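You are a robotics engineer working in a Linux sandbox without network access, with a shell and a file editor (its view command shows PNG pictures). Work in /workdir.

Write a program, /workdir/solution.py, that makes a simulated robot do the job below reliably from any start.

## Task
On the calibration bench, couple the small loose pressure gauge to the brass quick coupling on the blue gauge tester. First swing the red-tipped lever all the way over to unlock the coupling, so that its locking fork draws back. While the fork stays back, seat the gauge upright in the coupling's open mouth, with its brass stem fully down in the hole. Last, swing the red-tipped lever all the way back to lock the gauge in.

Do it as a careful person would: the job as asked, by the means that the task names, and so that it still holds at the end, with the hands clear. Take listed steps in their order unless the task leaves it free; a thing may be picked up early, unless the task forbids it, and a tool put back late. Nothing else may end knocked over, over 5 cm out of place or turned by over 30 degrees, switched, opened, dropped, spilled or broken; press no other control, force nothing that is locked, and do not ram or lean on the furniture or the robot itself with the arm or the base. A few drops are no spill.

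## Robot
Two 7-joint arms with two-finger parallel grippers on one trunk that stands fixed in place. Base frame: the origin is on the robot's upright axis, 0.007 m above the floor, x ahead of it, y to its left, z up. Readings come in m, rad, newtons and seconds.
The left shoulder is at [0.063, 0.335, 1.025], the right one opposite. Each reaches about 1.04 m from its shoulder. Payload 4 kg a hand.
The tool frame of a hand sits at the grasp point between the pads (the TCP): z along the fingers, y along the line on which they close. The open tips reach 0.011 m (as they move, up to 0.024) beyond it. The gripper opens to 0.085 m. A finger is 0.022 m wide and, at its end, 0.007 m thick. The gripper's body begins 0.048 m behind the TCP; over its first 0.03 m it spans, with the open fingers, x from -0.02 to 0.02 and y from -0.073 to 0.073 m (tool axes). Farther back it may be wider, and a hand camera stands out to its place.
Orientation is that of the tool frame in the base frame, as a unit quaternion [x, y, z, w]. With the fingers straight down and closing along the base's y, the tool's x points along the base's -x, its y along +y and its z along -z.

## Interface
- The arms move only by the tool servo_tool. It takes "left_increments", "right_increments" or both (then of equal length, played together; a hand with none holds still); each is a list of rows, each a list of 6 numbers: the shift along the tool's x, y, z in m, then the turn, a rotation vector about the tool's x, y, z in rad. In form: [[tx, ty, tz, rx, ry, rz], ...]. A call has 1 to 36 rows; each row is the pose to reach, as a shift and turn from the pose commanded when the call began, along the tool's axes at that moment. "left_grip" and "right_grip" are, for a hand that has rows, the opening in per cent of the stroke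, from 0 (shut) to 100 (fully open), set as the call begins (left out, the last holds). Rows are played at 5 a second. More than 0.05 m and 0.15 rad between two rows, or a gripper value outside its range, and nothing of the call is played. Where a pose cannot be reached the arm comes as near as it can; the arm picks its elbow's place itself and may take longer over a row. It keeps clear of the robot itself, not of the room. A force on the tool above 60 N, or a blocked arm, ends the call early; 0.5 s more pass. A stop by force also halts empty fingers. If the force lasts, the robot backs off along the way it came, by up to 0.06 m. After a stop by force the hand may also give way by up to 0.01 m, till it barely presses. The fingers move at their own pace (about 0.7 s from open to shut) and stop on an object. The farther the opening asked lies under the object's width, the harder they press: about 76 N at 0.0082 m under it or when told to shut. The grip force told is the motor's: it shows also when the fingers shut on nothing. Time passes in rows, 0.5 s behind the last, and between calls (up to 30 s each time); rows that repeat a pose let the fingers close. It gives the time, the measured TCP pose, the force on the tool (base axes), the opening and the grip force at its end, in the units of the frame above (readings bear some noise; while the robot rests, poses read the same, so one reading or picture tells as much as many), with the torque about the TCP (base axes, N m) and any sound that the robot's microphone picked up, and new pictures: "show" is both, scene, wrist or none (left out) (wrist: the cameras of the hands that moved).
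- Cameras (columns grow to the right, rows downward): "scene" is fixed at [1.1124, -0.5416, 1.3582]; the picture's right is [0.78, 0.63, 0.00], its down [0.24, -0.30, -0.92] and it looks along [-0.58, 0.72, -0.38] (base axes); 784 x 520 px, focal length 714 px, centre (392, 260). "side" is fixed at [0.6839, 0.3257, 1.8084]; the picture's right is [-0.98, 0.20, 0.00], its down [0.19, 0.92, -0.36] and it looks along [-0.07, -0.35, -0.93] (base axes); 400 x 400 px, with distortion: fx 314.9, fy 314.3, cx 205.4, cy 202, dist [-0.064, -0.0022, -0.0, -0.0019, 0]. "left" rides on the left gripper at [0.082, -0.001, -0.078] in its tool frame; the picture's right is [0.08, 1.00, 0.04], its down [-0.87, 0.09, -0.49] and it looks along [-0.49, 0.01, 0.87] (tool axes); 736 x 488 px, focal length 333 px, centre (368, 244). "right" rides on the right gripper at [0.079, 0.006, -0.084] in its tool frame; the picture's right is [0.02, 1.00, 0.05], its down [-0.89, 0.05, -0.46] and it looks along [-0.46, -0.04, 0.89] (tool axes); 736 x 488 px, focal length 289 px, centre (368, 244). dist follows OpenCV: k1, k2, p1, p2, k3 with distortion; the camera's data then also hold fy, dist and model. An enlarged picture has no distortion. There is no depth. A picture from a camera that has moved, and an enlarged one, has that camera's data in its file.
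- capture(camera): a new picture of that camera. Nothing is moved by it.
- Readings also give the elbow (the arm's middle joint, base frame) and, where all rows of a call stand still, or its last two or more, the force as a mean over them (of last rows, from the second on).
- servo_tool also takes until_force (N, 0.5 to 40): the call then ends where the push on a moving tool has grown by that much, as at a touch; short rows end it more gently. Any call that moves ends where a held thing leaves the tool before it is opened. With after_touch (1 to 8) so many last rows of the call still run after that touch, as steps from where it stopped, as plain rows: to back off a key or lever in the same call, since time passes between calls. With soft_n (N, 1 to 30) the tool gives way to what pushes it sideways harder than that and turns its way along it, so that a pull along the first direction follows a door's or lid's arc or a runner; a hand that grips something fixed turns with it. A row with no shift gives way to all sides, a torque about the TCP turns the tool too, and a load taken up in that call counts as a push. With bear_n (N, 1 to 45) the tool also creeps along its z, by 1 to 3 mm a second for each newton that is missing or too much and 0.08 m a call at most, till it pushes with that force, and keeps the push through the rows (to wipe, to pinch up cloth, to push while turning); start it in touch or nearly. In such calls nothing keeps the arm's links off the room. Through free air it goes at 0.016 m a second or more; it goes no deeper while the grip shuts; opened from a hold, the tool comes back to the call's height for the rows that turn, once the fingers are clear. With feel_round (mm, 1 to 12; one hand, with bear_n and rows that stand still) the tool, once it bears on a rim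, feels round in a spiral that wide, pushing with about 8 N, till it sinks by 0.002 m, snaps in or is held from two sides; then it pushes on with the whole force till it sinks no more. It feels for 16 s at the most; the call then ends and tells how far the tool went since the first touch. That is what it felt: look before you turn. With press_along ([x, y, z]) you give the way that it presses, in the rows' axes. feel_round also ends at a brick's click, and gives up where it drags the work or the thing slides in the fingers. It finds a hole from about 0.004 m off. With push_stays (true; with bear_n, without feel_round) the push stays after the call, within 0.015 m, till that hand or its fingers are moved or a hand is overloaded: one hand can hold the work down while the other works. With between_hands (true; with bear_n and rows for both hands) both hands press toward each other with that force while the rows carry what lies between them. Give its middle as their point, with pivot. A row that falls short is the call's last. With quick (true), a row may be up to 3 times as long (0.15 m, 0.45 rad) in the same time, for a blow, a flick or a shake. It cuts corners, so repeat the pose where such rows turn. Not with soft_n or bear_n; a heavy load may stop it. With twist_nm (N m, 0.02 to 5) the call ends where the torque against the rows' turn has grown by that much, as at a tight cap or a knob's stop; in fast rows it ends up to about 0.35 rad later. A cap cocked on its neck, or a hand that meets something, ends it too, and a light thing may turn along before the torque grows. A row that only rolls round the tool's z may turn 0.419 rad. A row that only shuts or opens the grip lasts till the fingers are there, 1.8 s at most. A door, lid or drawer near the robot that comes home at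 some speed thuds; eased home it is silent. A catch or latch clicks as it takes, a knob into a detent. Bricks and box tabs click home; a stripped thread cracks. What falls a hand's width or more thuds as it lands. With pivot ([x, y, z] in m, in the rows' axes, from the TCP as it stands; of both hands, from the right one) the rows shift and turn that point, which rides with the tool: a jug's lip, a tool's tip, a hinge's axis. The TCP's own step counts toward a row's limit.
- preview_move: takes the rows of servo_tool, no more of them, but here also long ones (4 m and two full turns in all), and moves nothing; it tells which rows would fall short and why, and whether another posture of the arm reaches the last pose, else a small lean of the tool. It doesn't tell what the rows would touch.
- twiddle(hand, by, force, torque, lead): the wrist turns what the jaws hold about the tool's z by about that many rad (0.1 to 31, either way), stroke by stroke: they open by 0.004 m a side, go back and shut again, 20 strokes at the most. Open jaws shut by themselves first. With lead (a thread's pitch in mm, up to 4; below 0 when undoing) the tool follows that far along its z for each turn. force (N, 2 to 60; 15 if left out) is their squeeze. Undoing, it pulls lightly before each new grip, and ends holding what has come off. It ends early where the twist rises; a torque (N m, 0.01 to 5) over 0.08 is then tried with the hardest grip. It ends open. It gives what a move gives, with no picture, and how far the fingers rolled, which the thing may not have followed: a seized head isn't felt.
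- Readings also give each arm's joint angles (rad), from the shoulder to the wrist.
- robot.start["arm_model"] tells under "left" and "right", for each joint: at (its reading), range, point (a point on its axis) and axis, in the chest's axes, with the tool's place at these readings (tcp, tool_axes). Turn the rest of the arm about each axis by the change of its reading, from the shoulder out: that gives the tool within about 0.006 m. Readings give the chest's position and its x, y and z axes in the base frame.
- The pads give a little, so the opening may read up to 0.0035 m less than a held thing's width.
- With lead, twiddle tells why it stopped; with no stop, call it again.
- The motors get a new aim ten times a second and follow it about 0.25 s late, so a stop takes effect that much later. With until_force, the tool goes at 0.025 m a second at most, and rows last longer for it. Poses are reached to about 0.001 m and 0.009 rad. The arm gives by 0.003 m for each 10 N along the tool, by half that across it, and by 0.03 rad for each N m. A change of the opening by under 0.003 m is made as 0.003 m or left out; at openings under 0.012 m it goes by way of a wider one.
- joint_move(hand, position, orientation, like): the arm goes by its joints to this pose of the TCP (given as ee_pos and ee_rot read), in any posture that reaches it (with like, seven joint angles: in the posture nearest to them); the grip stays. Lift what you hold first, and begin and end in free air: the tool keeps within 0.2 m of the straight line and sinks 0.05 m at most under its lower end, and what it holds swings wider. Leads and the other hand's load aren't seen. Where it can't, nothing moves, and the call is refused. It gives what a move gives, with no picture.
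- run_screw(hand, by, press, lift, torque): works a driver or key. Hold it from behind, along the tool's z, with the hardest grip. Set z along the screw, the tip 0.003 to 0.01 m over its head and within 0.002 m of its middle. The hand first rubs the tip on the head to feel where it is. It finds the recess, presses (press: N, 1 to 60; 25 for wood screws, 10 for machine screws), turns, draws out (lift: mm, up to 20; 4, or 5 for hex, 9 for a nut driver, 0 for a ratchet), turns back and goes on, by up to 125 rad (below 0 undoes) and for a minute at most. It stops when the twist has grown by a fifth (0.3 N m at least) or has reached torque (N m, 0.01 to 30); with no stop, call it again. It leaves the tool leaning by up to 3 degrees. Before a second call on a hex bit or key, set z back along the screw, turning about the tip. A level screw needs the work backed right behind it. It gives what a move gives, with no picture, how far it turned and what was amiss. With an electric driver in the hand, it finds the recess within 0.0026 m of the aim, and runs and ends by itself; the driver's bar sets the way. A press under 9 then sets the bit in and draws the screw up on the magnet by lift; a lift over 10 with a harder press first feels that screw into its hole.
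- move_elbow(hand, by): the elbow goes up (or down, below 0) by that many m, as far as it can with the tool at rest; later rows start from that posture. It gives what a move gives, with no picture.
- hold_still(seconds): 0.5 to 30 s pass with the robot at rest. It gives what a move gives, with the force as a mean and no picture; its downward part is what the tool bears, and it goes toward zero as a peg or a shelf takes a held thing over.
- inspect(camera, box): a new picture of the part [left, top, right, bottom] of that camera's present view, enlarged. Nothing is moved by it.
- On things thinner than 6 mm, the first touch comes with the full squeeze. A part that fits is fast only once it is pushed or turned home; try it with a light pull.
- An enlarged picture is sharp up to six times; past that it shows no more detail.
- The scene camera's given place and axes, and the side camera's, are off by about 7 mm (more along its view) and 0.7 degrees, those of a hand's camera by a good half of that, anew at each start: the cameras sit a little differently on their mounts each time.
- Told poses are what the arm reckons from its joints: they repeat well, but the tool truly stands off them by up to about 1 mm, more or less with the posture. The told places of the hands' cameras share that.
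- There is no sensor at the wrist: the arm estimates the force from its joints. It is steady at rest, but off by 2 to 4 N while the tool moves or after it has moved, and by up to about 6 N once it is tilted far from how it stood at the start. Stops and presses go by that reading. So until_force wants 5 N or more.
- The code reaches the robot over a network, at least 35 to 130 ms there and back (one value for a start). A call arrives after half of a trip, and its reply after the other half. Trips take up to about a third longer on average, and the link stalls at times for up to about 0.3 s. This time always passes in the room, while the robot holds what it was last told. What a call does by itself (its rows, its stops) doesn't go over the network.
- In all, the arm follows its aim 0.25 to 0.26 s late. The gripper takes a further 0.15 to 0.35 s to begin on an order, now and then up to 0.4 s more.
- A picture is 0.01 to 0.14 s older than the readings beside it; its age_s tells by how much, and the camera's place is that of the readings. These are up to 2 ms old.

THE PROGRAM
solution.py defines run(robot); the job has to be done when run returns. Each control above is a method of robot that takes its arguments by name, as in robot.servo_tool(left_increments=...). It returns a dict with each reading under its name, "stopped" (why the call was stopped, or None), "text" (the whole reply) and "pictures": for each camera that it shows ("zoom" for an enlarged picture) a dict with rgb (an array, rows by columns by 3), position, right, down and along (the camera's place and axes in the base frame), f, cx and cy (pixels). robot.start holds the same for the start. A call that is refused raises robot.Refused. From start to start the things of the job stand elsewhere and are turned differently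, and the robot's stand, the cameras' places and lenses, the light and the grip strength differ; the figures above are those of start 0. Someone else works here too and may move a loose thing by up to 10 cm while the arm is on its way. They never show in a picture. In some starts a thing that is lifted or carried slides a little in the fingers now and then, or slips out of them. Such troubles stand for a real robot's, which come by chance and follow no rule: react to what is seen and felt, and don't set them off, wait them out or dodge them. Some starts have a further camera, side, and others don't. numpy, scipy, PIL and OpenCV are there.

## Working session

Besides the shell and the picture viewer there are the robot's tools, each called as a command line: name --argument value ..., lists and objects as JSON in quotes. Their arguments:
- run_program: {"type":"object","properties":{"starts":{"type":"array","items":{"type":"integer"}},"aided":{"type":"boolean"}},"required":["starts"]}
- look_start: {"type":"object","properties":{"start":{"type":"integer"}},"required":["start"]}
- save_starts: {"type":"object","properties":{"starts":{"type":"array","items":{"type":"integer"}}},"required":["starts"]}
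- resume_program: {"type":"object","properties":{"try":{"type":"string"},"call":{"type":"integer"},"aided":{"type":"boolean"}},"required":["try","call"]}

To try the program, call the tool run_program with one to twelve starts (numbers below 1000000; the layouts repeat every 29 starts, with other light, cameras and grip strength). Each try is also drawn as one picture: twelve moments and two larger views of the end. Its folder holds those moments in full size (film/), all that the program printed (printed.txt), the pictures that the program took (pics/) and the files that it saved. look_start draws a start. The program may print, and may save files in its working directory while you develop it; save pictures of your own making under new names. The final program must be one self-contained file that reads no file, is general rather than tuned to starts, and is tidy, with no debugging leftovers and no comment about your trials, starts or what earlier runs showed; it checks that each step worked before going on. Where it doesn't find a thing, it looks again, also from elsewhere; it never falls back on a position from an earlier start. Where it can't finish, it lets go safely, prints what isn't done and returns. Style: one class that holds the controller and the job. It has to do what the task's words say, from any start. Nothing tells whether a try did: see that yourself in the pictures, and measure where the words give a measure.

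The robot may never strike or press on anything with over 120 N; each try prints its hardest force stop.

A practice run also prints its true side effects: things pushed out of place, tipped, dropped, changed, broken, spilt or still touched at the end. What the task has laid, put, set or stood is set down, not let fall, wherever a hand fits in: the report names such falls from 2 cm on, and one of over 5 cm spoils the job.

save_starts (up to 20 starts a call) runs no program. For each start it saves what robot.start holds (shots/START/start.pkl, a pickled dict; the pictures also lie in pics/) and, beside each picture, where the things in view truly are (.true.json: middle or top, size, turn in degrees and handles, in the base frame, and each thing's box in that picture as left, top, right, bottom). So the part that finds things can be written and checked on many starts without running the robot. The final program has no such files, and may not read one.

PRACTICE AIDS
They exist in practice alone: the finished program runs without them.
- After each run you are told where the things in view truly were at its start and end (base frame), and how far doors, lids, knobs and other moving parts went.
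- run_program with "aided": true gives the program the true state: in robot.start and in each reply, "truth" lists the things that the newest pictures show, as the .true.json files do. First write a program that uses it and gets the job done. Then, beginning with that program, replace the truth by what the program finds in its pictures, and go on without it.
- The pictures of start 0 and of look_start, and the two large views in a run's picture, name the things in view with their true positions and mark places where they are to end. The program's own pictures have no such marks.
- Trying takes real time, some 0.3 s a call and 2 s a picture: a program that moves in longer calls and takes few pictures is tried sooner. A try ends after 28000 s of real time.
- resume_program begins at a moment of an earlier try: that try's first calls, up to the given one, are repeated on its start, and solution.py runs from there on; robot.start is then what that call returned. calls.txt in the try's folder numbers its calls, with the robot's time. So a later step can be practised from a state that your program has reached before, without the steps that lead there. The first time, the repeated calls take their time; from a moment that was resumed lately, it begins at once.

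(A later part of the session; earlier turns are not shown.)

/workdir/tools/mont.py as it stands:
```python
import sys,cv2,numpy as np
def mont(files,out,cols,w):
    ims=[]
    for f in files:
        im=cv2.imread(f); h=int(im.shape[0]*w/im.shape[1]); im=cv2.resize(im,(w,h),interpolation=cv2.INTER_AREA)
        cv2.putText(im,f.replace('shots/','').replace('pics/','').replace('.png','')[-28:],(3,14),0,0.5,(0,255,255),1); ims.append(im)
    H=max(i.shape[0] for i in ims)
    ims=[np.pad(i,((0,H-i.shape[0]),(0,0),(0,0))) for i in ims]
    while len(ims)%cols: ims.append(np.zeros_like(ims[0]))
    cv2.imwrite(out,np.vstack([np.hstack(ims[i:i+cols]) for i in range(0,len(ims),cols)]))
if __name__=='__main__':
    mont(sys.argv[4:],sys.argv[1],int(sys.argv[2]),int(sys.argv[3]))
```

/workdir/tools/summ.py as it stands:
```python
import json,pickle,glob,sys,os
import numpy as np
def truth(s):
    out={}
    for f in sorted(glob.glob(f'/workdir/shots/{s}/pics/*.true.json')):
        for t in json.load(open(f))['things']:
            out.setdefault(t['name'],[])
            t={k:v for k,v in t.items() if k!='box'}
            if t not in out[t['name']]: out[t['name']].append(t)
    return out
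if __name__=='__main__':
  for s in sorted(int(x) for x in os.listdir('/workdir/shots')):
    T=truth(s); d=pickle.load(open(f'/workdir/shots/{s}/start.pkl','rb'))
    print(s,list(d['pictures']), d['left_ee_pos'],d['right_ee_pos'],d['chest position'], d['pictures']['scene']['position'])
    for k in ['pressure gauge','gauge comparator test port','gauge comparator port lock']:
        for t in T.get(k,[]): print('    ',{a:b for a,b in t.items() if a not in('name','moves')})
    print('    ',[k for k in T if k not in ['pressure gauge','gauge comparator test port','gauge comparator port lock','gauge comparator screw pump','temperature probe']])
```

View /workdir/v/m.png

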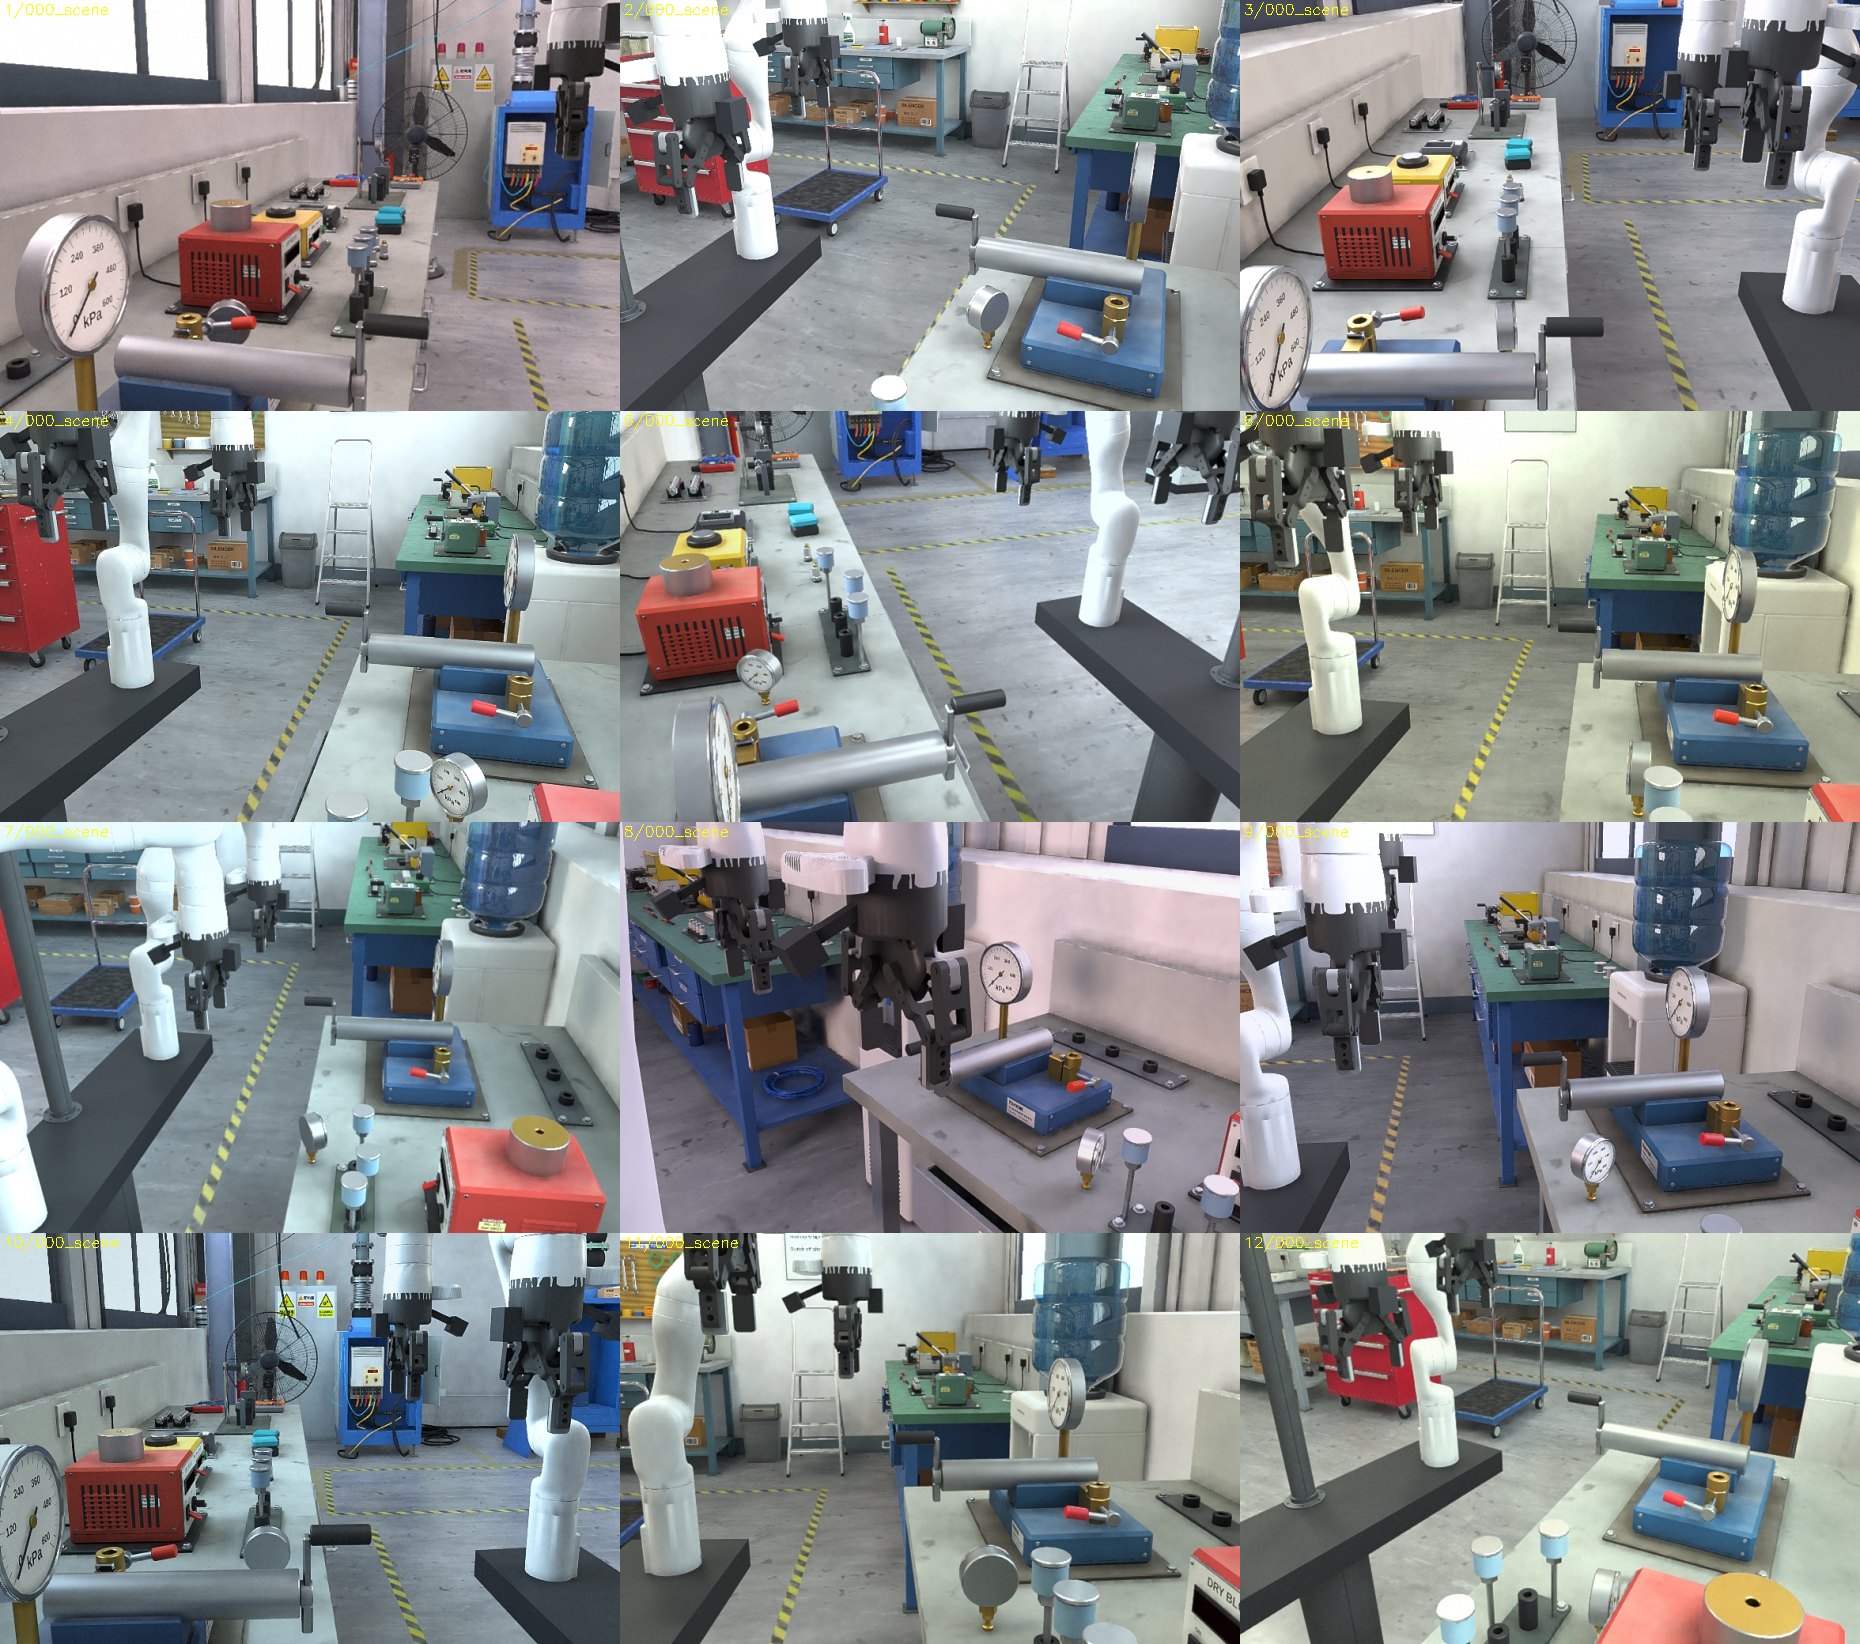

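```bash
cd /workdir && python3 tools/mont.py v/m.png 6 320 $(for i in $(seq 0 29); do echo shots/$i/pics/000_side.png; done); python3 - <<'E'
import sys; sys.path.insert(0,'tools')
from summ import *
for s in (11,22,24):
    T=truth(s)
    for k in T:
        if 'fork' in k or 'vent' in k or 'pump' in k: print(s,T[k])
for s in range(29,40):
    T=truth(s); print(s,T['pressure gauge'],T['gauge comparator test port'], T['gauge comparator port lock'][0]['now'])
for s in range(40):
    d=pickle.load(open(f'shots/{s}/start.pkl','rb'))
    print(s,[(c,p['rgb'].shape[:2],round(p['f']),p.get('model','')) for c,p in d['pictures'].items()], np.round(d['pictures']['left']['position']-d['left_ee_pos'],3),np.round(d['pictures']['left']['along'],2))
E
```

```text
11 [{'name': 'gauge comparator screw pump', 'centre': [0.544, 0.195, 0.99], 'handles': [[0.519, 0.193, 1.023]], 'moves': 'turns', 'axis': [-1.0, -0.06, 0.0], 'pivot': [0.569, 0.196, 0.958], 'now': -0.0, 'shut_open': [0.0, 3600.0]}]
11 [{'name': 'gauge comparator vent valve', 'centre': [0.676, 0.313, 0.916], 'handles': [[0.652, 0.311, 0.916]], 'moves': 'turns', 'axis': [0.0, 0.0, 1.0], 'pivot': [0.712, 0.315, 0.916], 'now': 0.0, 'shut_open': [0.0, 90.0]}]
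11 [{'name': 'gauge comparator locking fork', 'centre': [0.804, 0.122, 0.958], 'moves': 'slides', 'axis': [0.06, -1.0, 0.0], 'now': 0.018, 'shut_open': [0.0, 0.018]}]
22 [{'name': 'gauge comparator screw pump', 'centre': [0.323, 0.491, 1.0], 'handles': [[0.305, 0.473, 1.033]], 'moves': 'turns', 'axis': [-0.7, -0.71, 0.0], 'pivot': [0.34, 0.509, 0.968], 'now': -0.0, 'shut_open': [0.0, 3600.0]}]
22 [{'name': 'gauge comparator locking fork', 'centre': [0.564, 0.611, 0.968], 'moves': 'slides', 'axis': [0.71, -0.7, 0.0], 'now': 0.018, 'shut_open': [0.0, 0.018]}]
22 [{'name': 'gauge comparator vent valve', 'centre': [0.341, 0.667, 0.926], 'handles': [[0.325, 0.65, 0.926]], 'moves': 'turns', 'axis': [0.0, 0.0, 1.0], 'pivot': [0.367, 0.693, 0.926], 'now': 0.0, 'shut_open': [0.0, 90.0]}]
24 [{'name': 'gauge comparator screw pump', 'centre': [0.318, 0.459, 0.999], 'handles': [[0.298, 0.443, 1.032]], 'moves': 'turns', 'axis': [-0.77, -0.63, 0.0], 'pivot': [0.337, 0.475, 0.967], 'now': -0.0, 'shut_open': [0.0, 3600.0]}]
24 [{'name': 'gauge comparator vent valve', 'centre': [0.355, 0.632, 0.925], 'handles': [[0.337, 0.617, 0.925]], 'moves': 'turns', 'axis': [0.0, 0.0, 1.0], 'pivot': [0.383, 0.655, 0.925], 'now': 0.0, 'shut_open': [0.0, 90.0]}]
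24 [{'name': 'gauge comparator locking fork', 'centre': [0.57, 0.553, 0.967], 'moves': 'slides', 'axis': [0.63, -0.77, 0.0], 'now': 0.018, 'shut_open': [0.0, 0.018]}]
29 [{'name': 'pressure gauge', 'centre': [0.693, -0.002, 0.894], 'size': [0.068, 0.024, 0.102], 'yaw': -176.0, 'tilt': 0, 'foot_top_z': [0.843, 0.945]}] [{'name': 'gauge comparator test port', 'top': [0.909, 0.055, 0.943], 'size': [0.017, 0.017], 'yaw': -89.0}] 80.0
30 [{'name': 'pressure gauge', 'centre': [0.838, 0.128, 0.893], 'size': [0.068, 0.024, 0.102], 'yaw': 21.0, 'tilt': 0, 'foot_top_z': [0.842, 0.944]}] [{'name': 'gauge comparator test port', 'top': [0.841, 0.237, 0.942], 'size': [0.017, 0.017], 'yaw': -86.0}] 80.0
31 [{'name': 'pressure gauge', 'centre': [0.714, -0.054, 0.894], 'size': [0.068, 0.024, 0.102], 'yaw': -121.0, 'tilt': 0, 'foot_top_z': [0.843, 0.945]}] [{'name': 'gauge comparator test port', 'top': [0.893, -0.068, 0.943], 'size': [0.017, 0.017], 'yaw': -96.0}] 80.0
32 [{'name': 'pressure gauge', 'centre': [0.643, 0.063, 0.898], 'size': [0.068, 0.024, 0.102], 'yaw': -79.0, 'tilt': 0, 'foot_top_z': [0.847, 0.949]}] [{'name': 'gauge comparator test port', 'top': [0.819, 0.141, 0.947], 'size': [0.017, 0.017], 'yaw': -86.0}] 80.0
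33 [{'name': 'pressure gauge', 'centre': [0.847, -0.135, 0.905], 'size': [0.068, 0.024, 0.102], 'yaw': -41.0, 'tilt': 0, 'foot_top_z': [0.854, 0.956]}] [{'name': 'gauge comparator test port', 'top': [0.914, 0.077, 0.954], 'size': [0.017, 0.017], 'yaw': -84.0}] 80.0
34 [{'name': 'pressure gauge', 'centre': [0.908, -0.093, 0.903], 'size': [0.068, 0.024, 0.102], 'yaw': 143.0, 'tilt': 0, 'foot_top_z': [0.852, 0.954]}] [{'name': 'gauge comparator test port', 'top': [0.939, 0.11, 0.952], 'size': [0.017, 0.017], 'yaw': -94.0}] 80.0
35 [{'name': 'pressure gauge', 'centre': [0.698, -0.056, 0.908], 'size': [0.068, 0.024, 0.102], 'yaw': -92.0, 'tilt': 0, 'foot_top_z': [0.857, 0.959]}] [{'name': 'gauge comparator test port', 'top': [0.865, 0.118, 0.957], 'size': [0.017, 0.017], 'yaw': -86.0}] 80.0
36 [{'name': 'pressure gauge', 'centre': [0.591, -0.194, 0.897], 'size': [0.068, 0.024, 0.102], 'yaw': 124.0, 'tilt': 0, 'foot_top_z': [0.846, 0.948]}] [{'name': 'gauge comparator test port', 'top': [0.827, 0.064, 0.946], 'size': [0.017, 0.017], 'yaw': -86.0}] 80.0
37 [{'name': 'pressure gauge', 'centre': [0.732, -0.092, 0.9], 'size': [0.068, 0.024, 0.102], 'yaw': 22.0, 'tilt': 0, 'foot_top_z': [0.849, 0.951]}] [{'name': 'gauge comparator test port', 'top': [0.894, 0.08, 0.949], 'size': [0.017, 0.017], 'yaw': -91.0}] 80.0
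38 [{'name': 'pressure gauge', 'centre': [0.631, 0.04, 0.904], 'size': [0.068, 0.024, 0.102], 'yaw': 38.0, 'tilt': 0, 'foot_top_z': [0.853, 0.955]}] [{'name': 'gauge comparator test port', 'top': [0.848, 0.092, 0.953], 'size': [0.017, 0.017], 'yaw': -84.0}] 80.0
39 [{'name': 'pressure gauge', 'centre': [0.657, -0.069, 0.91], 'size': [0.068, 0.024, 0.102], 'yaw': -4.0, 'tilt': 0, 'foot_top_z': [0.859, 0.961]}] [{'name': 'gauge comparator test port', 'top': [0.853, 0.034, 0.959], 'size': [0.017, 0.017], 'yaw': -94.0}] 80.0
0 [('scene', (520, 784), 714, ''), ('right', (488, 736), 289, ''), ('left', (488, 736), 333, ''), ('side', (400, 400), 315, 'radial')] [-0.083 -0.002  0.078] [ 0.49  0.01 -0.87]
1 [('scene', (520, 784), 714, ''), ('right', (488, 736), 330, ''), ('left', (488, 736), 316, ''), ('side', (400, 400), 422, 'radial')] [-0.084  0.002  0.081] [ 0.5  -0.04 -0.87]
2 [('scene', (520, 784), 714, ''), ('right', (488, 736), 277, ''), ('left', (488, 736), 309, ''), ('side', (400, 400), 379, 'radial')] [-0.084  0.001  0.078] [ 0.43 -0.07 -0.9 ]
3 [('scene', (520, 784), 714, ''), ('right', (488, 736), 292, ''), ('left', (488, 736), 301, ''), ('side', (400, 400), 437, 'radial')] [-0.078 -0.     0.079] [ 0.5   0.02 -0.86]
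4 [('scene', (520, 784), 706, ''), ('right', (488, 736), 328, ''), ('left', (488, 736), 296, ''), ('side', (400, 400), 325, 'radial')] [-0.077  0.003  0.08 ] [ 0.4  -0.02 -0.92]
5 [('scene', (520, 784), 683, ''), ('right', (488, 736), 286, ''), ('left', (488, 736), 328, ''), ('side', (400, 400), 344, 'radial')] [-0.081  0.005  0.079] [ 0.47 -0.05 -0.88]
6 [('scene', (520, 784), 714, ''), ('right', (488, 736), 331, ''), ('left', (488, 736), 311, ''), ('side', (400, 400), 313, 'radial')] [-0.083  0.005  0.078] [ 0.47  0.04 -0.88]
7 [('scene', (520, 784), 714, ''), ('right', (488, 736), 292, ''), ('left', (488, 736), 272, ''), ('side', (400, 400), 377, 'radial')] [-0.086 -0.002  0.082] [ 0.37 -0.06 -0.93]
8 [('scene', (520, 784), 714, ''), ('right', (488, 736), 287, ''), ('left', (488, 736), 292, ''), ('side', (400, 400), 364, 'radial')] [-0.081 -0.005  0.083] [ 0.38  0.03 -0.92]
9 [('scene', (520, 784), 714, ''), ('right', (488, 736), 295, ''), ('left', (488, 736), 333, ''), ('side', (400, 400), 378, 'radial')] [-0.081 -0.003  0.084] [ 0.5   0.01 -0.86]
10 [('scene', (520, 784), 714, ''), ('right', (488, 736), 312, ''), ('left', (488, 736), 315, ''), ('side', (400, 400), 417, 'radial')] [-0.081  0.001  0.082] [ 0.38  0.07 -0.92]
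11 [('scene', (520, 784), 714, ''), ('right', (488, 736), 307, ''), ('left', (488, 736), 326, ''), ('side', (400, 400), 366, 'radial')] [-0.087  0.001  0.083] [ 0.4   0.07 -0.91]
12 [('scene', (520, 784), 666, ''), ('right', (488, 736), 277, ''), ('left', (488, 736), 280, ''), ('side', (400, 400), 402, 'radial')] [-0.076  0.     0.081] [ 0.47  0.   -0.88]
13 [('scene', (520, 784), 714, ''), ('right', (488, 736), 309, ''), ('left', (488, 736), 344, ''), ('side', (400, 400), 377, 'radial')] [-0.08  -0.004  0.081] [ 0.36  0.05 -0.93]
14 [('scene', (520, 784), 714, ''), ('right', (488, 736), 340, ''), ('left', (488, 736), 285, ''), ('side', (400, 400), 374, 'radial')] [-0.077  0.004  0.08 ] [ 0.42 -0.03 -0.91]
15 [('scene', (520, 784), 714, ''), ('right', (488, 736), 344, ''), ('left', (488, 736), 298, ''), ('side', (400, 400), 389, 'radial')] [-0.079  0.001  0.083] [ 0.41  0.04 -0.91]
16 [('scene', (520, 784), 714, ''), ('right', (488, 736), 297, ''), ('left', (488, 736), 283, ''), ('side', (400, 400), 492, 'radial')] [-0.082  0.002  0.081] [ 0.38 -0.07 -0.92]
17 [('scene', (520, 784), 662, ''), ('right', (488, 736), 331, ''), ('left', (488, 736), 338, ''), ('side', (400, 400), 398, 'radial')] [-0.081 -0.005  0.085] [ 0.36 -0.01 -0.93]
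18 [('scene', (520, 784), 714, ''), ('right', (488, 736), 346, ''), ('left', (488, 736), 278, ''), ('side', (400, 400), 331, 'radial')] [-0.076 -0.006  0.081] [ 0.45 -0.02 -0.89]
19 [('scene', (520, 784), 714, ''), ('right', (488, 736), 321, ''), ('left', (488, 736), 306, ''), ('side', (400, 400), 452, 'radial')] [-0.083  0.005  0.079] [ 0.36 -0.07 -0.93]
20 [('scene', (520, 784), 714, ''), ('right', (488, 736), 333, ''), ('left', (488, 736), 285, ''), ('side', (400, 400), 440, 'radial')] [-0.084 -0.     0.081] [ 0.48  0.   -0.88]
21 [('scene', (520, 784), 714, ''), ('right', (488, 736), 292, ''), ('left', (488, 736), 328, ''), ('side', (400, 400), 371, 'radial')] [-0.087 -0.002  0.084] [ 0.43 -0.06 -0.9 ]
22 [('scene', (520, 784), 714, ''), ('right', (488, 736), 290, ''), ('left', (488, 736), 273, ''), ('side', (400, 400), 496, 'radial')] [-0.081 -0.004  0.08 ] [ 0.43 -0.01 -0.9 ]
23 [('scene', (520, 784), 647, ''), ('right', (488, 736), 318, ''), ('left', (488, 736), 345, ''), ('side', (400, 400), 476, 'radial')] [-0.085 -0.004  0.084] [ 0.47 -0.06 -0.88]
24 [('scene', (520, 784), 714, ''), ('right', (488, 736), 339, ''), ('left', (488, 736), 291, ''), ('side', (400, 400), 390, 'radial')] [-0.082  0.     0.084] [ 0.38  0.06 -0.92]
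25 [('scene', (520, 784), 695, ''), ('right', (488, 736), 274, ''), ('left', (488, 736), 298, ''), ('side', (400, 400), 372, 'radial')] [-0.077  0.005  0.083] [ 0.47 -0.01 -0.88]
26 [('scene', (520, 784), 694, ''), ('right', (488, 736), 283, ''), ('left', (488, 736), 302, ''), ('side', (400, 400), 383, 'radial')] [-0.084 -0.004  0.078] [ 0.35 -0.04 -0.94]
27 [('scene', (520, 784), 630, ''), ('right', (488, 736), 327, ''), ('left', (488, 736), 321, ''), ('side', (400, 400), 376, 'radial')] [-0.082 -0.003  0.079] [ 0.37 -0.02 -0.93]
28 [('scene', (520, 784), 714, ''), ('right', (488, 736), 303, ''), ('left', (488, 736), 275, ''), ('side', (400, 400), 390, 'radial')] [-0.079  0.005  0.079] [ 0.43  0.07 -0.9 ]
29 [('scene', (520, 784), 714, ''), ('right', (488, 736), 301, ''), ('left', (488, 736), 294, ''), ('side', (400, 400), 328, 'radial')] [-0.081 -0.003  0.081] [ 0.49  0.06 -0.87]
30 [('scene', (520, 784), 714, ''), ('right', (488, 736), 332, ''), ('left', (488, 736), 306, ''), ('side', (400, 400), 389, 'radial')] [-0.084  0.004  0.082] [ 0.38  0.04 -0.92]
31 [('scene', (520, 784), 714, ''), ('right', (488, 736), 295, ''), ('left', (488, 736), 291, ''), ('side', (400, 400), 362, 'radial')] [-0.084  0.005  0.078] [ 0.38  0.02 -0.93]
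32 [('scene', (520, 784), 714, ''), ('right', (488, 736), 323, ''), ('left', (488, 736), 319, ''), ('side', (400, 400), 435, 'radial')] [-0.083  0.001  0.079] [ 0.37 -0.02 -0.93]
33 [('scene', (520, 784), 706, ''), ('right', (488, 736), 288, ''), ('left', (488, 736), 285, ''), ('side', (400, 400), 401, 'radial')] [-0.077 -0.006  0.079] [ 0.35 -0.06 -0.93]
34 [('scene', (520, 784), 714, ''), ('right', (488, 736), 276, ''), ('left', (488, 736), 296, ''), ('side', (400, 400), 424, 'radial')] [-0.082  0.002  0.08 ] [ 0.42 -0.07 -0.9 ]
35 [('scene', (520, 784), 714, ''), ('right', (488, 736), 325, ''), ('left', (488, 736), 311, ''), ('side', (400, 400), 328, 'radial')] [-0.083  0.003  0.081] [ 0.42  0.05 -0.91]
36 [('scene', (520, 784), 714, ''), ('right', (488, 736), 288, ''), ('left', (488, 736), 328, ''), ('side', (400, 400), 440, 'radial')] [-0.077  0.003  0.081] [ 0.46 -0.04 -0.89]
37 [('scene', (520, 784), 714, ''), ('right', (488, 736), 313, ''), ('left', (488, 736), 331, ''), ('side', (400, 400), 360, 'radial')] [-0.081 -0.005  0.081] [ 0.44  0.05 -0.9 ]
38 [('scene', (520, 784), 714, ''), ('right', (488, 736), 333, ''), ('left', (488, 736), 301, ''), ('side', (400, 400), 352, 'radial')] [-0.079  0.003  0.081] [ 0.41  0.05 -0.91]
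39 [('scene', (520, 784), 714, ''), ('right', (488, 736), 288, ''), ('left', (488, 736), 290, ''), ('side', (400, 400), 413, 'radial')] [-0.082  0.002  0.078] [ 0.44 -0.   -0.9 ]
```

View /workdir/v/m.png

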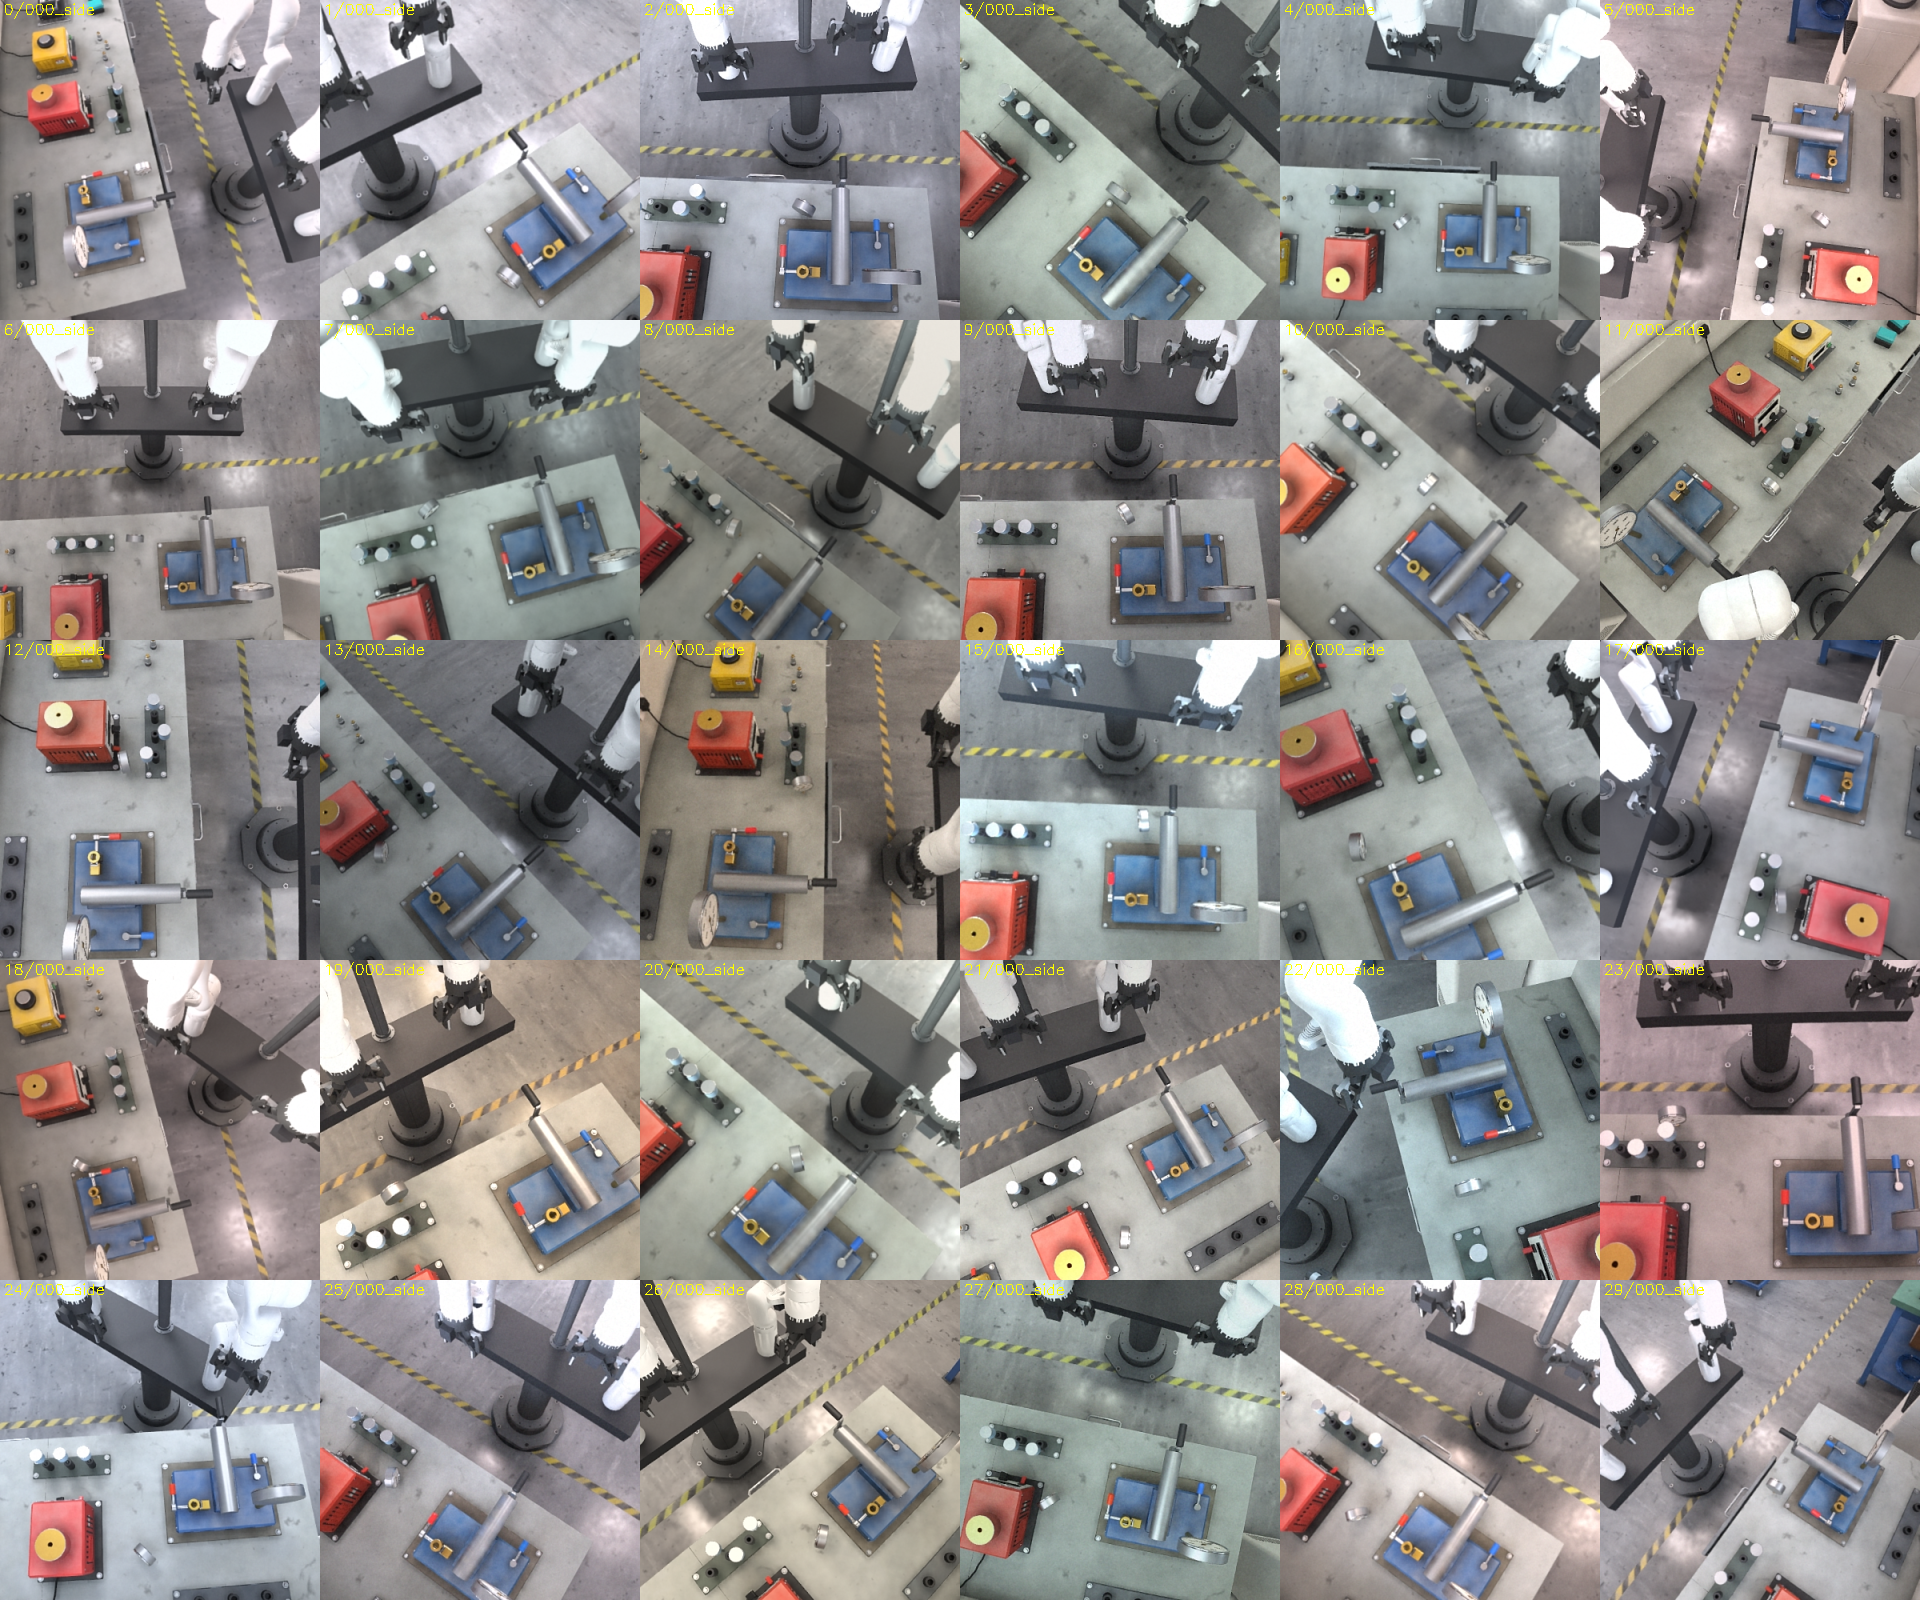

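```bash
cd /workdir && mkdir -p dev && cat > dev/base.py <<'E'
import numpy as np, cv2, pickle, time
from scipy.spatial.transform import Rotation as Rot
UP=np.array([0,0,1.])
def unit(v): v=np.asarray(v,float); return v/np.linalg.norm(v)
def toolR(az,tilt,roll=0.):
    """fingers point along azimuth az, tilt from straight down; camera on top"""
    h=np.array([np.cos(az),np.sin(az),0])
    z=h*np.sin(tilt)-UP*np.cos(tilt); x=h*np.cos(tilt)+UP*np.sin(tilt)
    return np.c_[x,np.cross(z,x),z]@Rot.from_rotvec([0,0,roll]).as_matrix()
class Dev:
    def __init__(s,robot):
        s.r=robot; s.last=dict(robot.start); s.log=[]; s.truth={}
        s.note(robot.start)
    def note(s,rep):
        s.last.update({k:v for k,v in rep.items() if k!='pictures'})
        for t in rep.get('truth',[]) or []: s.truth[t['name']]=t
        return rep
    def pose(s,h): return np.array(s.last[h+'_ee_pos']),Rot.from_quat(s.last[h+'_ee_rot']).as_matrix()
    def path(s,h,poses,grip=None,step=0.04,astep=0.13,hold=1,**kw):
        p0,R0=s.pose(h); rows=[]; p,R=p0,R0; dense=[]
        for q,Q in poses:
            w=Rot.from_matrix(R.T@Q).as_rotvec()
            n=max(1,int(np.ceil(max(np.linalg.norm(q-p)/step,np.linalg.norm(w)/astep))))
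            for i in range(1,n+1): dense.append((p+(q-p)*i/n,R@Rot.from_rotvec(w*i/n).as_matrix()))
            p,R=q,Q
        dense+=[dense[-1]]*hold
        while dense:
            p0,R0=s.pose(h); rows=[]
            while dense and len(rows)<36:
                q,Q=dense[0]; w=Rot.from_matrix(R0.T@Q).as_rotvec()
                if np.linalg.norm(w)>2.8: break
                rows.append([*map(float,R0.T@(q-p0)),*map(float,w)]); dense.pop(0)
            a={h+'_increments':rows}
            if grip is not None: a[h+'_grip']=grip
            rep=s.note(s.r.servo_tool(**a,**kw))
            if rep['stopped']: print('STOP',rep['stopped']); break
        p0,R0=s.pose(h)
        print(h,'at',p0.round(4),'err',(p0-p).round(4),round(np.linalg.norm(Rot.from_matrix(R0.T@R).as_rotvec()),4),'q',np.round(s.last[h+'_joint angles'],2),'F',s.last[h+'_ft_force'],'open',s.last[h+'_opening'],'t',s.last['t'])
        return rep
    def move(s,h,p,R,**kw): return s.path(h,[(np.asarray(p,float),R)],**kw)
    def keep(s,tag,cam,pic):
        s.log.append(dict(tag=tag,cam=cam,pic=pic,left=s.pose('left'),right=s.pose('right'),truth=dict(s.truth),lo=s.last['left_opening'],ro=s.last['right_opening']))
        return pic
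    def cap(s,cam,tag=''):
        rep=s.note(s.r.capture(camera=cam)); return s.keep(tag,cam,rep['pictures'][cam])
    def zoom(s,cam,pic,pt,k,tag=''):
        d=np.asarray(pt)-pic['position']; z=d@pic['along']
        u=pic['cx']+pic['f']*(d@pic['right'])/z; v=pic['cy']+pic['f']*(d@pic['down'])/z
        H,W=pic['rgb'].shape[:2]; w,h=W/k/2,H/k/2
        u=np.clip(u,w,W-w); v=np.clip(v,h,H-h)
        rep=s.note(s.r.inspect(camera=cam,box=[int(u-w),int(v-h),int(u+w),int(v+h)]))
        return s.keep(tag,cam,rep['pictures']['zoom'])
    def save(s): pickle.dump(s.log,open('log.pkl','wb'))
E
cat > dev/e1.py <<'E'
def run(robot):
    d=Dev(robot); print(robot.start['truth'])
    P=np.array(d.truth['gauge comparator test port']['top']); G=np.array(d.truth['pressure gauge']['centre'])
    D=np.radians
    p,R=d.pose('right')
    d.path('right',[(p+[0.03,0,0.08],toolR(0,0,D(90))),(np.array([0.6,-0.15,1.28]),toolR(0,D(45)))])
    pic=d.cap('right'); print({k:v for k,v in pic.items() if k!='rgb'})
    z=d.zoom('right',pic,P,3); print({k:(v if k!='rgb' else v.shape) for k,v in z.items()}); print(d.last['text'])
    d.move('right',P+[-0.06,-0.06,0.10],toolR(D(25),D(60)))
    pic=d.cap('right'); d.zoom('right',pic,P+[0,-0.02,0],3); d.zoom('right',pic,P,6)
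    d.cap('scene')
    d.move('right',G+[-0.10,-0.06,0.15],toolR(D(25),D(60)))
    d.move('right',G+[-0.08,-0.05,0.02],toolR(D(35),D(80)))
    pic=d.cap('right'); d.zoom('right',pic,G,2.5)
    pic=d.cap('scene'); d.zoom('scene',pic,P,5); d.zoom('scene',pic,G,5)
    d.save()
E
cat dev/base.py dev/e1.py > solution.py
```

```text
(no output)
```

run_program --starts '[0]' --aided true

```text
start 0: the program crashed; ended at 3 s after 2 calls; force stops 0; side effects: none; picture: runs/003_start0/film.png
truly, at the start (base frame, m): gauge comparator port lock middle [0.878, -0.002, 0.934], turned to 80.0 degrees (shut 0.0, open 80.0); pressure gauge middle [0.693, -0.002, 0.894], turned -176.0 degrees; gauge comparator test port top [0.909, 0.055, 0.943], turned -89.0 degrees; gauge comparator screw pump middle [0.652, 0.148, 0.985], turned to -0.0 degrees (shut 0.0, open 3600.0); temperature probe middle [0.769, -0.213, 0.921], turned -43.0 degrees; temperature probe middle [0.732, -0.338, 0.921], turned -110.0 degrees
truly, at the end (base frame, m): gauge comparator port lock middle [0.878, -0.002, 0.934], turned to 80.0 degrees (shut 0.0, open 80.0); pressure gauge middle [0.693, -0.002, 0.894], turned -176.0 degrees; gauge comparator test port top [0.909, 0.055, 0.943], turned -89.0 degrees; gauge comparator screw pump middle [0.652, 0.148, 0.985], turned to -0.0 degrees (shut 0.0, open 3600.0); temperature probe middle [0.769, -0.213, 0.921], turned -43.0 degrees; temperature probe middle [0.732, -0.338, 0.921], turned -110.0 degrees
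truly, parts that move: gauge comparator port lock turns from 0 (shut) to 80 (open) degrees: 80 at the start, 80 to 80 on the way, 80 at the end; gauge comparator screw pump turns from 0 (shut) to 3600 (open) degrees: -0 at the start, -0 to -0 on the way, -0 at the end
[{'name': 'gauge comparator port lock', 'centre': [0.878, -0.002, 0.934], 'handles': [[0.855, -0.003, 0.938]], 'moves': 'turns', 'axis': [0.03, -1.0, 0.0], 'pivot': [0.91, -0.001, 0.928], 'now': 80.0, 'shut_open': [0.0, 80.0]}, {'name': 'pressure gauge', 'centre': [0.693, -0.002, 0.894], 'size': [0.068, 0.024, 0.102], 'yaw': -176.0, 'tilt': 0, 'foot_top_z': [0.843, 0.945]}, {'name': 'gauge comparator test port', 'top': [0.909, 0.055, 0.943], 'size': [0.017, 0.017], 'yaw': -89.0}, {'name': 'gauge comparator screw pump', 'centre': [0.652, 0.148, 0.985], 'handles': [[0.627, 0.147, 1.018]], 'moves': 'turns', 'axis': [-1.0, -0.03, 0.0], 'pivot': [0.677, 0.149, 0.953], 'now': -0.0, 'shut_open': [0.0, 3600.0]}, {'name': 'temperature probe', 'centre': [0.769, -0.213, 0.921], 'size': [0.038, 0.038, 0.14], 'yaw': -43.0, 'tilt': 0, 'foot_top_z': [0.851, 0.991]}, {'name': 'temperature probe', 'centre': [0.732, -0.338, 0.921], 'size': [0.038, 0.038, 0.14], 'yaw': -110.0, 'tilt': 0, 'foot_top_z': [0.851, 0.991]}]
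Traceback (most recent call last):
  File "solution.py", line 59, in run
    d.path('right',[(p+[0.03,0,0.08],toolR(0,0,D(90))),(np.array([0.6,-0.15,1.28]),toolR(0,D(45)))])
    ~~~~~~^^^^^^^^^^^^^^^^^^^^^^^^^^^^^^^^^^^^^^^^^^^^^^^^^^^^^^^^^^^^^^^^^^^^^^^^^^^^^^^^^^^^^^^^^^
  File "solution.py", line 35, in path
    rep=s.note(s.r.servo_tool(**a,**kw))
               ~~~~~~~~~~~~~~^^^^^^^^^^
Refused: row 1 steps farther than a row can; nothing moved
```

```bash
cd /workdir && sed -i 's/toolR(0,0,D(90))/toolR(0,0,D(-90))/' dev/e1.py && cat dev/base.py dev/e1.py > solution.py; cat runs/003_start0/calls.txt; ls runs/003_start0
```

```text
1 2.6 s servo_tool
calls.txt
film
film.png
pics
printed.txt
solution.py
```

run_program --starts '[0]' --aided true

```text
start 0: the program ran to its end; ended at 15 s after 16 calls; force stops 0; side effects: none; picture: runs/004_start0/film.png
truly, at the start (base frame, m): gauge comparator port lock middle [0.878, -0.002, 0.934], turned to 80.0 degrees (shut 0.0, open 80.0); pressure gauge middle [0.693, -0.002, 0.894], turned -176.0 degrees; gauge comparator test port top [0.909, 0.055, 0.943], turned -89.0 degrees; gauge comparator screw pump middle [0.652, 0.148, 0.985], turned to -0.0 degrees (shut 0.0, open 3600.0); temperature probe middle [0.769, -0.213, 0.921], turned -43.0 degrees; temperature probe middle [0.732, -0.338, 0.921], turned -110.0 degrees
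truly, at the end (base frame, m): gauge comparator port lock middle [0.878, -0.002, 0.934], turned to 80.0 degrees (shut 0.0, open 80.0); pressure gauge middle [0.693, -0.002, 0.894], turned -176.0 degrees; gauge comparator test port top [0.909, 0.055, 0.943], turned -89.0 degrees; gauge comparator screw pump middle [0.652, 0.148, 0.985], turned to -0.0 degrees (shut 0.0, open 3600.0); temperature probe middle [0.769, -0.213, 0.921], turned -43.0 degrees; fifty millimetre gauge block middle [0.691, -0.024, 0.681], turned -92.0 degrees; calibration bench gauges drawer middle [0.757, -0.099, 0.711], slid to 0.06 (shut 0.0, open 0.326); one hundred gram test weight middle [0.703, -0.138, 0.69], turned -148.0 degrees; temperature probe middle [0.732, -0.338, 0.921], turned -110.0 degrees; gauge comparator locking fork middle [0.909, 0.067, 0.953], slid to 0.018 (shut 0.0, open 0.018); dry block calibrator power switch middle [0.87, -0.285, 0.892], turned to -0.0 degrees (shut 0.0, open 56.0); gauge comparator vent valve middle [0.787, 0.262, 0.911], turned to 0.0 degrees (shut 0.0, open 90.0); calibration bench sensors drawer middle [0.817, -0.098, 0.578], slid to 0.0 (shut 0.0, open 0.326); dry block calibrator heat knob middle [0.876, -0.348, 0.895], turned to 0.0 degrees (shut 0.0, open 120.0); temperature probe middle [0.75, -0.454, 0.921], turned -111.0 degrees
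truly, parts that move: gauge comparator port lock turns from 0 (shut) to 80 (open) degrees: 80 at the start, 80 to 80 on the way, 80 at the end; gauge comparator screw pump turns from 0 (shut) to 3600 (open) degrees: -0 at the start, -0 to -0 on the way, -0 at the end; gauge comparator locking fork slides from 0 (shut) to 18 (open) mm: 18 at the start, 18 to 18 on the way, 18 at the end; gauge comparator vent valve turns from 0 (shut) to 90 (open) degrees: 0 at the start, 0 to 0 on the way, 0 at the end; dry block calibrator power switch turns from 0 (shut) to 56 (open) degrees: -0 at the start, -0 to -0 on the way, -0 at the end; calibration bench gauges drawer slides from 0 (shut) to 326 (open) mm: 60 at the start, 60 to 60 on the way, 60 at the end; dry block calibrator heat knob turns from 0 (shut) to 120 (open) degrees: 0 at the start, 0 to 0 on the way, 0 at the end; calibration bench sensors drawer slides from 0 (shut) to 326 (open) mm: 0 at the start, 0 to 0 on the way, 0 at the end
[{'name': 'gauge comparator port lock', 'centre': [0.878, -0.002, 0.934], 'handles': [[0.855, -0.003, 0.938]], 'moves': 'turns', 'axis': [0.03, -1.0, 0.0], 'pivot': [0.91, -0.001, 0.928], 'now': 80.0, 'shut_open': [0.0, 80.0]}, {'name': 'pressure gauge', 'centre': [0.693, -0.002, 0.894], 'size': [0.068, 0.024, 0.102], 'yaw': -176.0, 'tilt': 0, 'foot_top_z': [0.843, 0.945]}, {'name': 'gauge comparator test port', 'top': [0.909, 0.055, 0.943], 'size': [0.017, 0.017], 'yaw': -89.0}, {'name': 'gauge comparator screw pump', 'centre': [0.652, 0.148, 0.985], 'handles': [[0.627, 0.147, 1.018]], 'moves': 'turns', 'axis': [-1.0, -0.03, 0.0], 'pivot': [0.677, 0.149, 0.953], 'now': -0.0, 'shut_open': [0.0, 3600.0]}, {'name': 'temperature probe', 'centre': [0.769, -0.213, 0.921], 'size': [0.038,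 0.038, 0.14], 'yaw': -43.0, 'tilt': 0, 'foot_top_z': [0.851, 0.991]}, {'name': 'temperature probe', 'centre': [0.732, -0.338, 0.921], 'size': [0.038, 0.038, 0.14], 'yaw': -110.0, 'tilt': 0, 'foot_top_z': [0.851, 0.991]}]
right at [ 0.5996 -0.1499  1.2804] err [-0.0004  0.0001  0.0004] 0.0024 q [ 0.46  0.14 -0.07  1.24  0.42  1.08 -0.59] F [-2.6, 2.6, 1.6] open 0.0853 t 6.7
{'position': array([ 0.5964, -0.1549,  1.3955]), 'right': array([ 0.0541, -0.9984, -0.0175]), 'down': array([-0.9534, -0.0464, -0.298 ]), 'along': array([ 0.2967,  0.0328, -0.9544]), 'f': 288.6, 'cx': 368.0, 'cy': 244.0, 'age_s': 0.038}
{'position': array([ 0.5963, -0.1549,  1.3955]), 'right': array([ 0.0543, -0.9984, -0.0173]), 'down': array([-0.9534, -0.0466, -0.2981]), 'along': array([ 0.2969,  0.0327, -0.9543]), 'f': 864.0, 'cx': 668.9, 'cy': 526.9, 'age_s': 0.041, 'rgb': (488, 736, 3)}
2.99 times; it has an f, cx and cy of its own
right at [ 0.8493 -0.005   1.0428] err [ 0.0003 -0.     -0.0002] 0.005 q [ 0.26  0.8  -0.21  1.19  0.46  0.12 -0.32] F [-2.4, 0.7, 0.4] open 0.0853 t 9.8
right at [ 0.5938 -0.0627  1.0447] err [ 0.0008 -0.0007  0.0007] 0.0027 q [ 0.74  0.28  0.32  2.13  0.16 -0.3  -0.22] F [-1.1, 0.4, 1.1] open 0.0853 t 12.3
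right at [ 0.6122 -0.0516  0.9139] err [-0.0008  0.0004 -0.0001] 0.0088 q [ 0.28  0.91 -0.05  2.27  0.29 -1.41  0.06] F [-2.8, 0.7, -0.8] open 0.0853 t 14.2
```

```bash
cd /workdir && ls runs/004_start0 runs/004_start0/pics; cat runs/004_start0/calls.txt; python3 tools/mont.py v/m.png 2 736 $(ls runs/004_start0/pics/*.png | grep -v 000_)
```

```text
runs/004_start0:
calls.txt
film
film.png
log.pkl
pics
printed.txt
solution.py

runs/004_start0/pics:
000_left.json
000_left.png
000_right.json
000_right.png
000_scene.json
000_scene.png
000_side.json
000_side.png
004_right.json
004_right.png
005_zoom.json
005_zoom.png
007_right.json
007_right.png
008_zoom.json
008_zoom.png
009_zoom.json
009_zoom.png
010_scene.json
010_scene.png
013_right.json
013_right.png
014_zoom.json
014_zoom.png
015_scene.json
015_scene.png
016_zoom.json
016_zoom.png
017_zoom.json
017_zoom.png
1 5.4 s servo_tool
2 6.7 s servo_tool
3 6.8 s capture
4 6.9 s inspect
5 9.8 s servo_tool
6 9.9 s capture
7 10.0 s inspect
8 10.1 s inspect
9 10.1 s capture
10 12.3 s servo_tool
11 14.2 s servo_tool
12 14.3 s capture
13 14.4 s inspect
14 14.4 s capture
15 14.5 s inspect
16 14.6 s inspect
```

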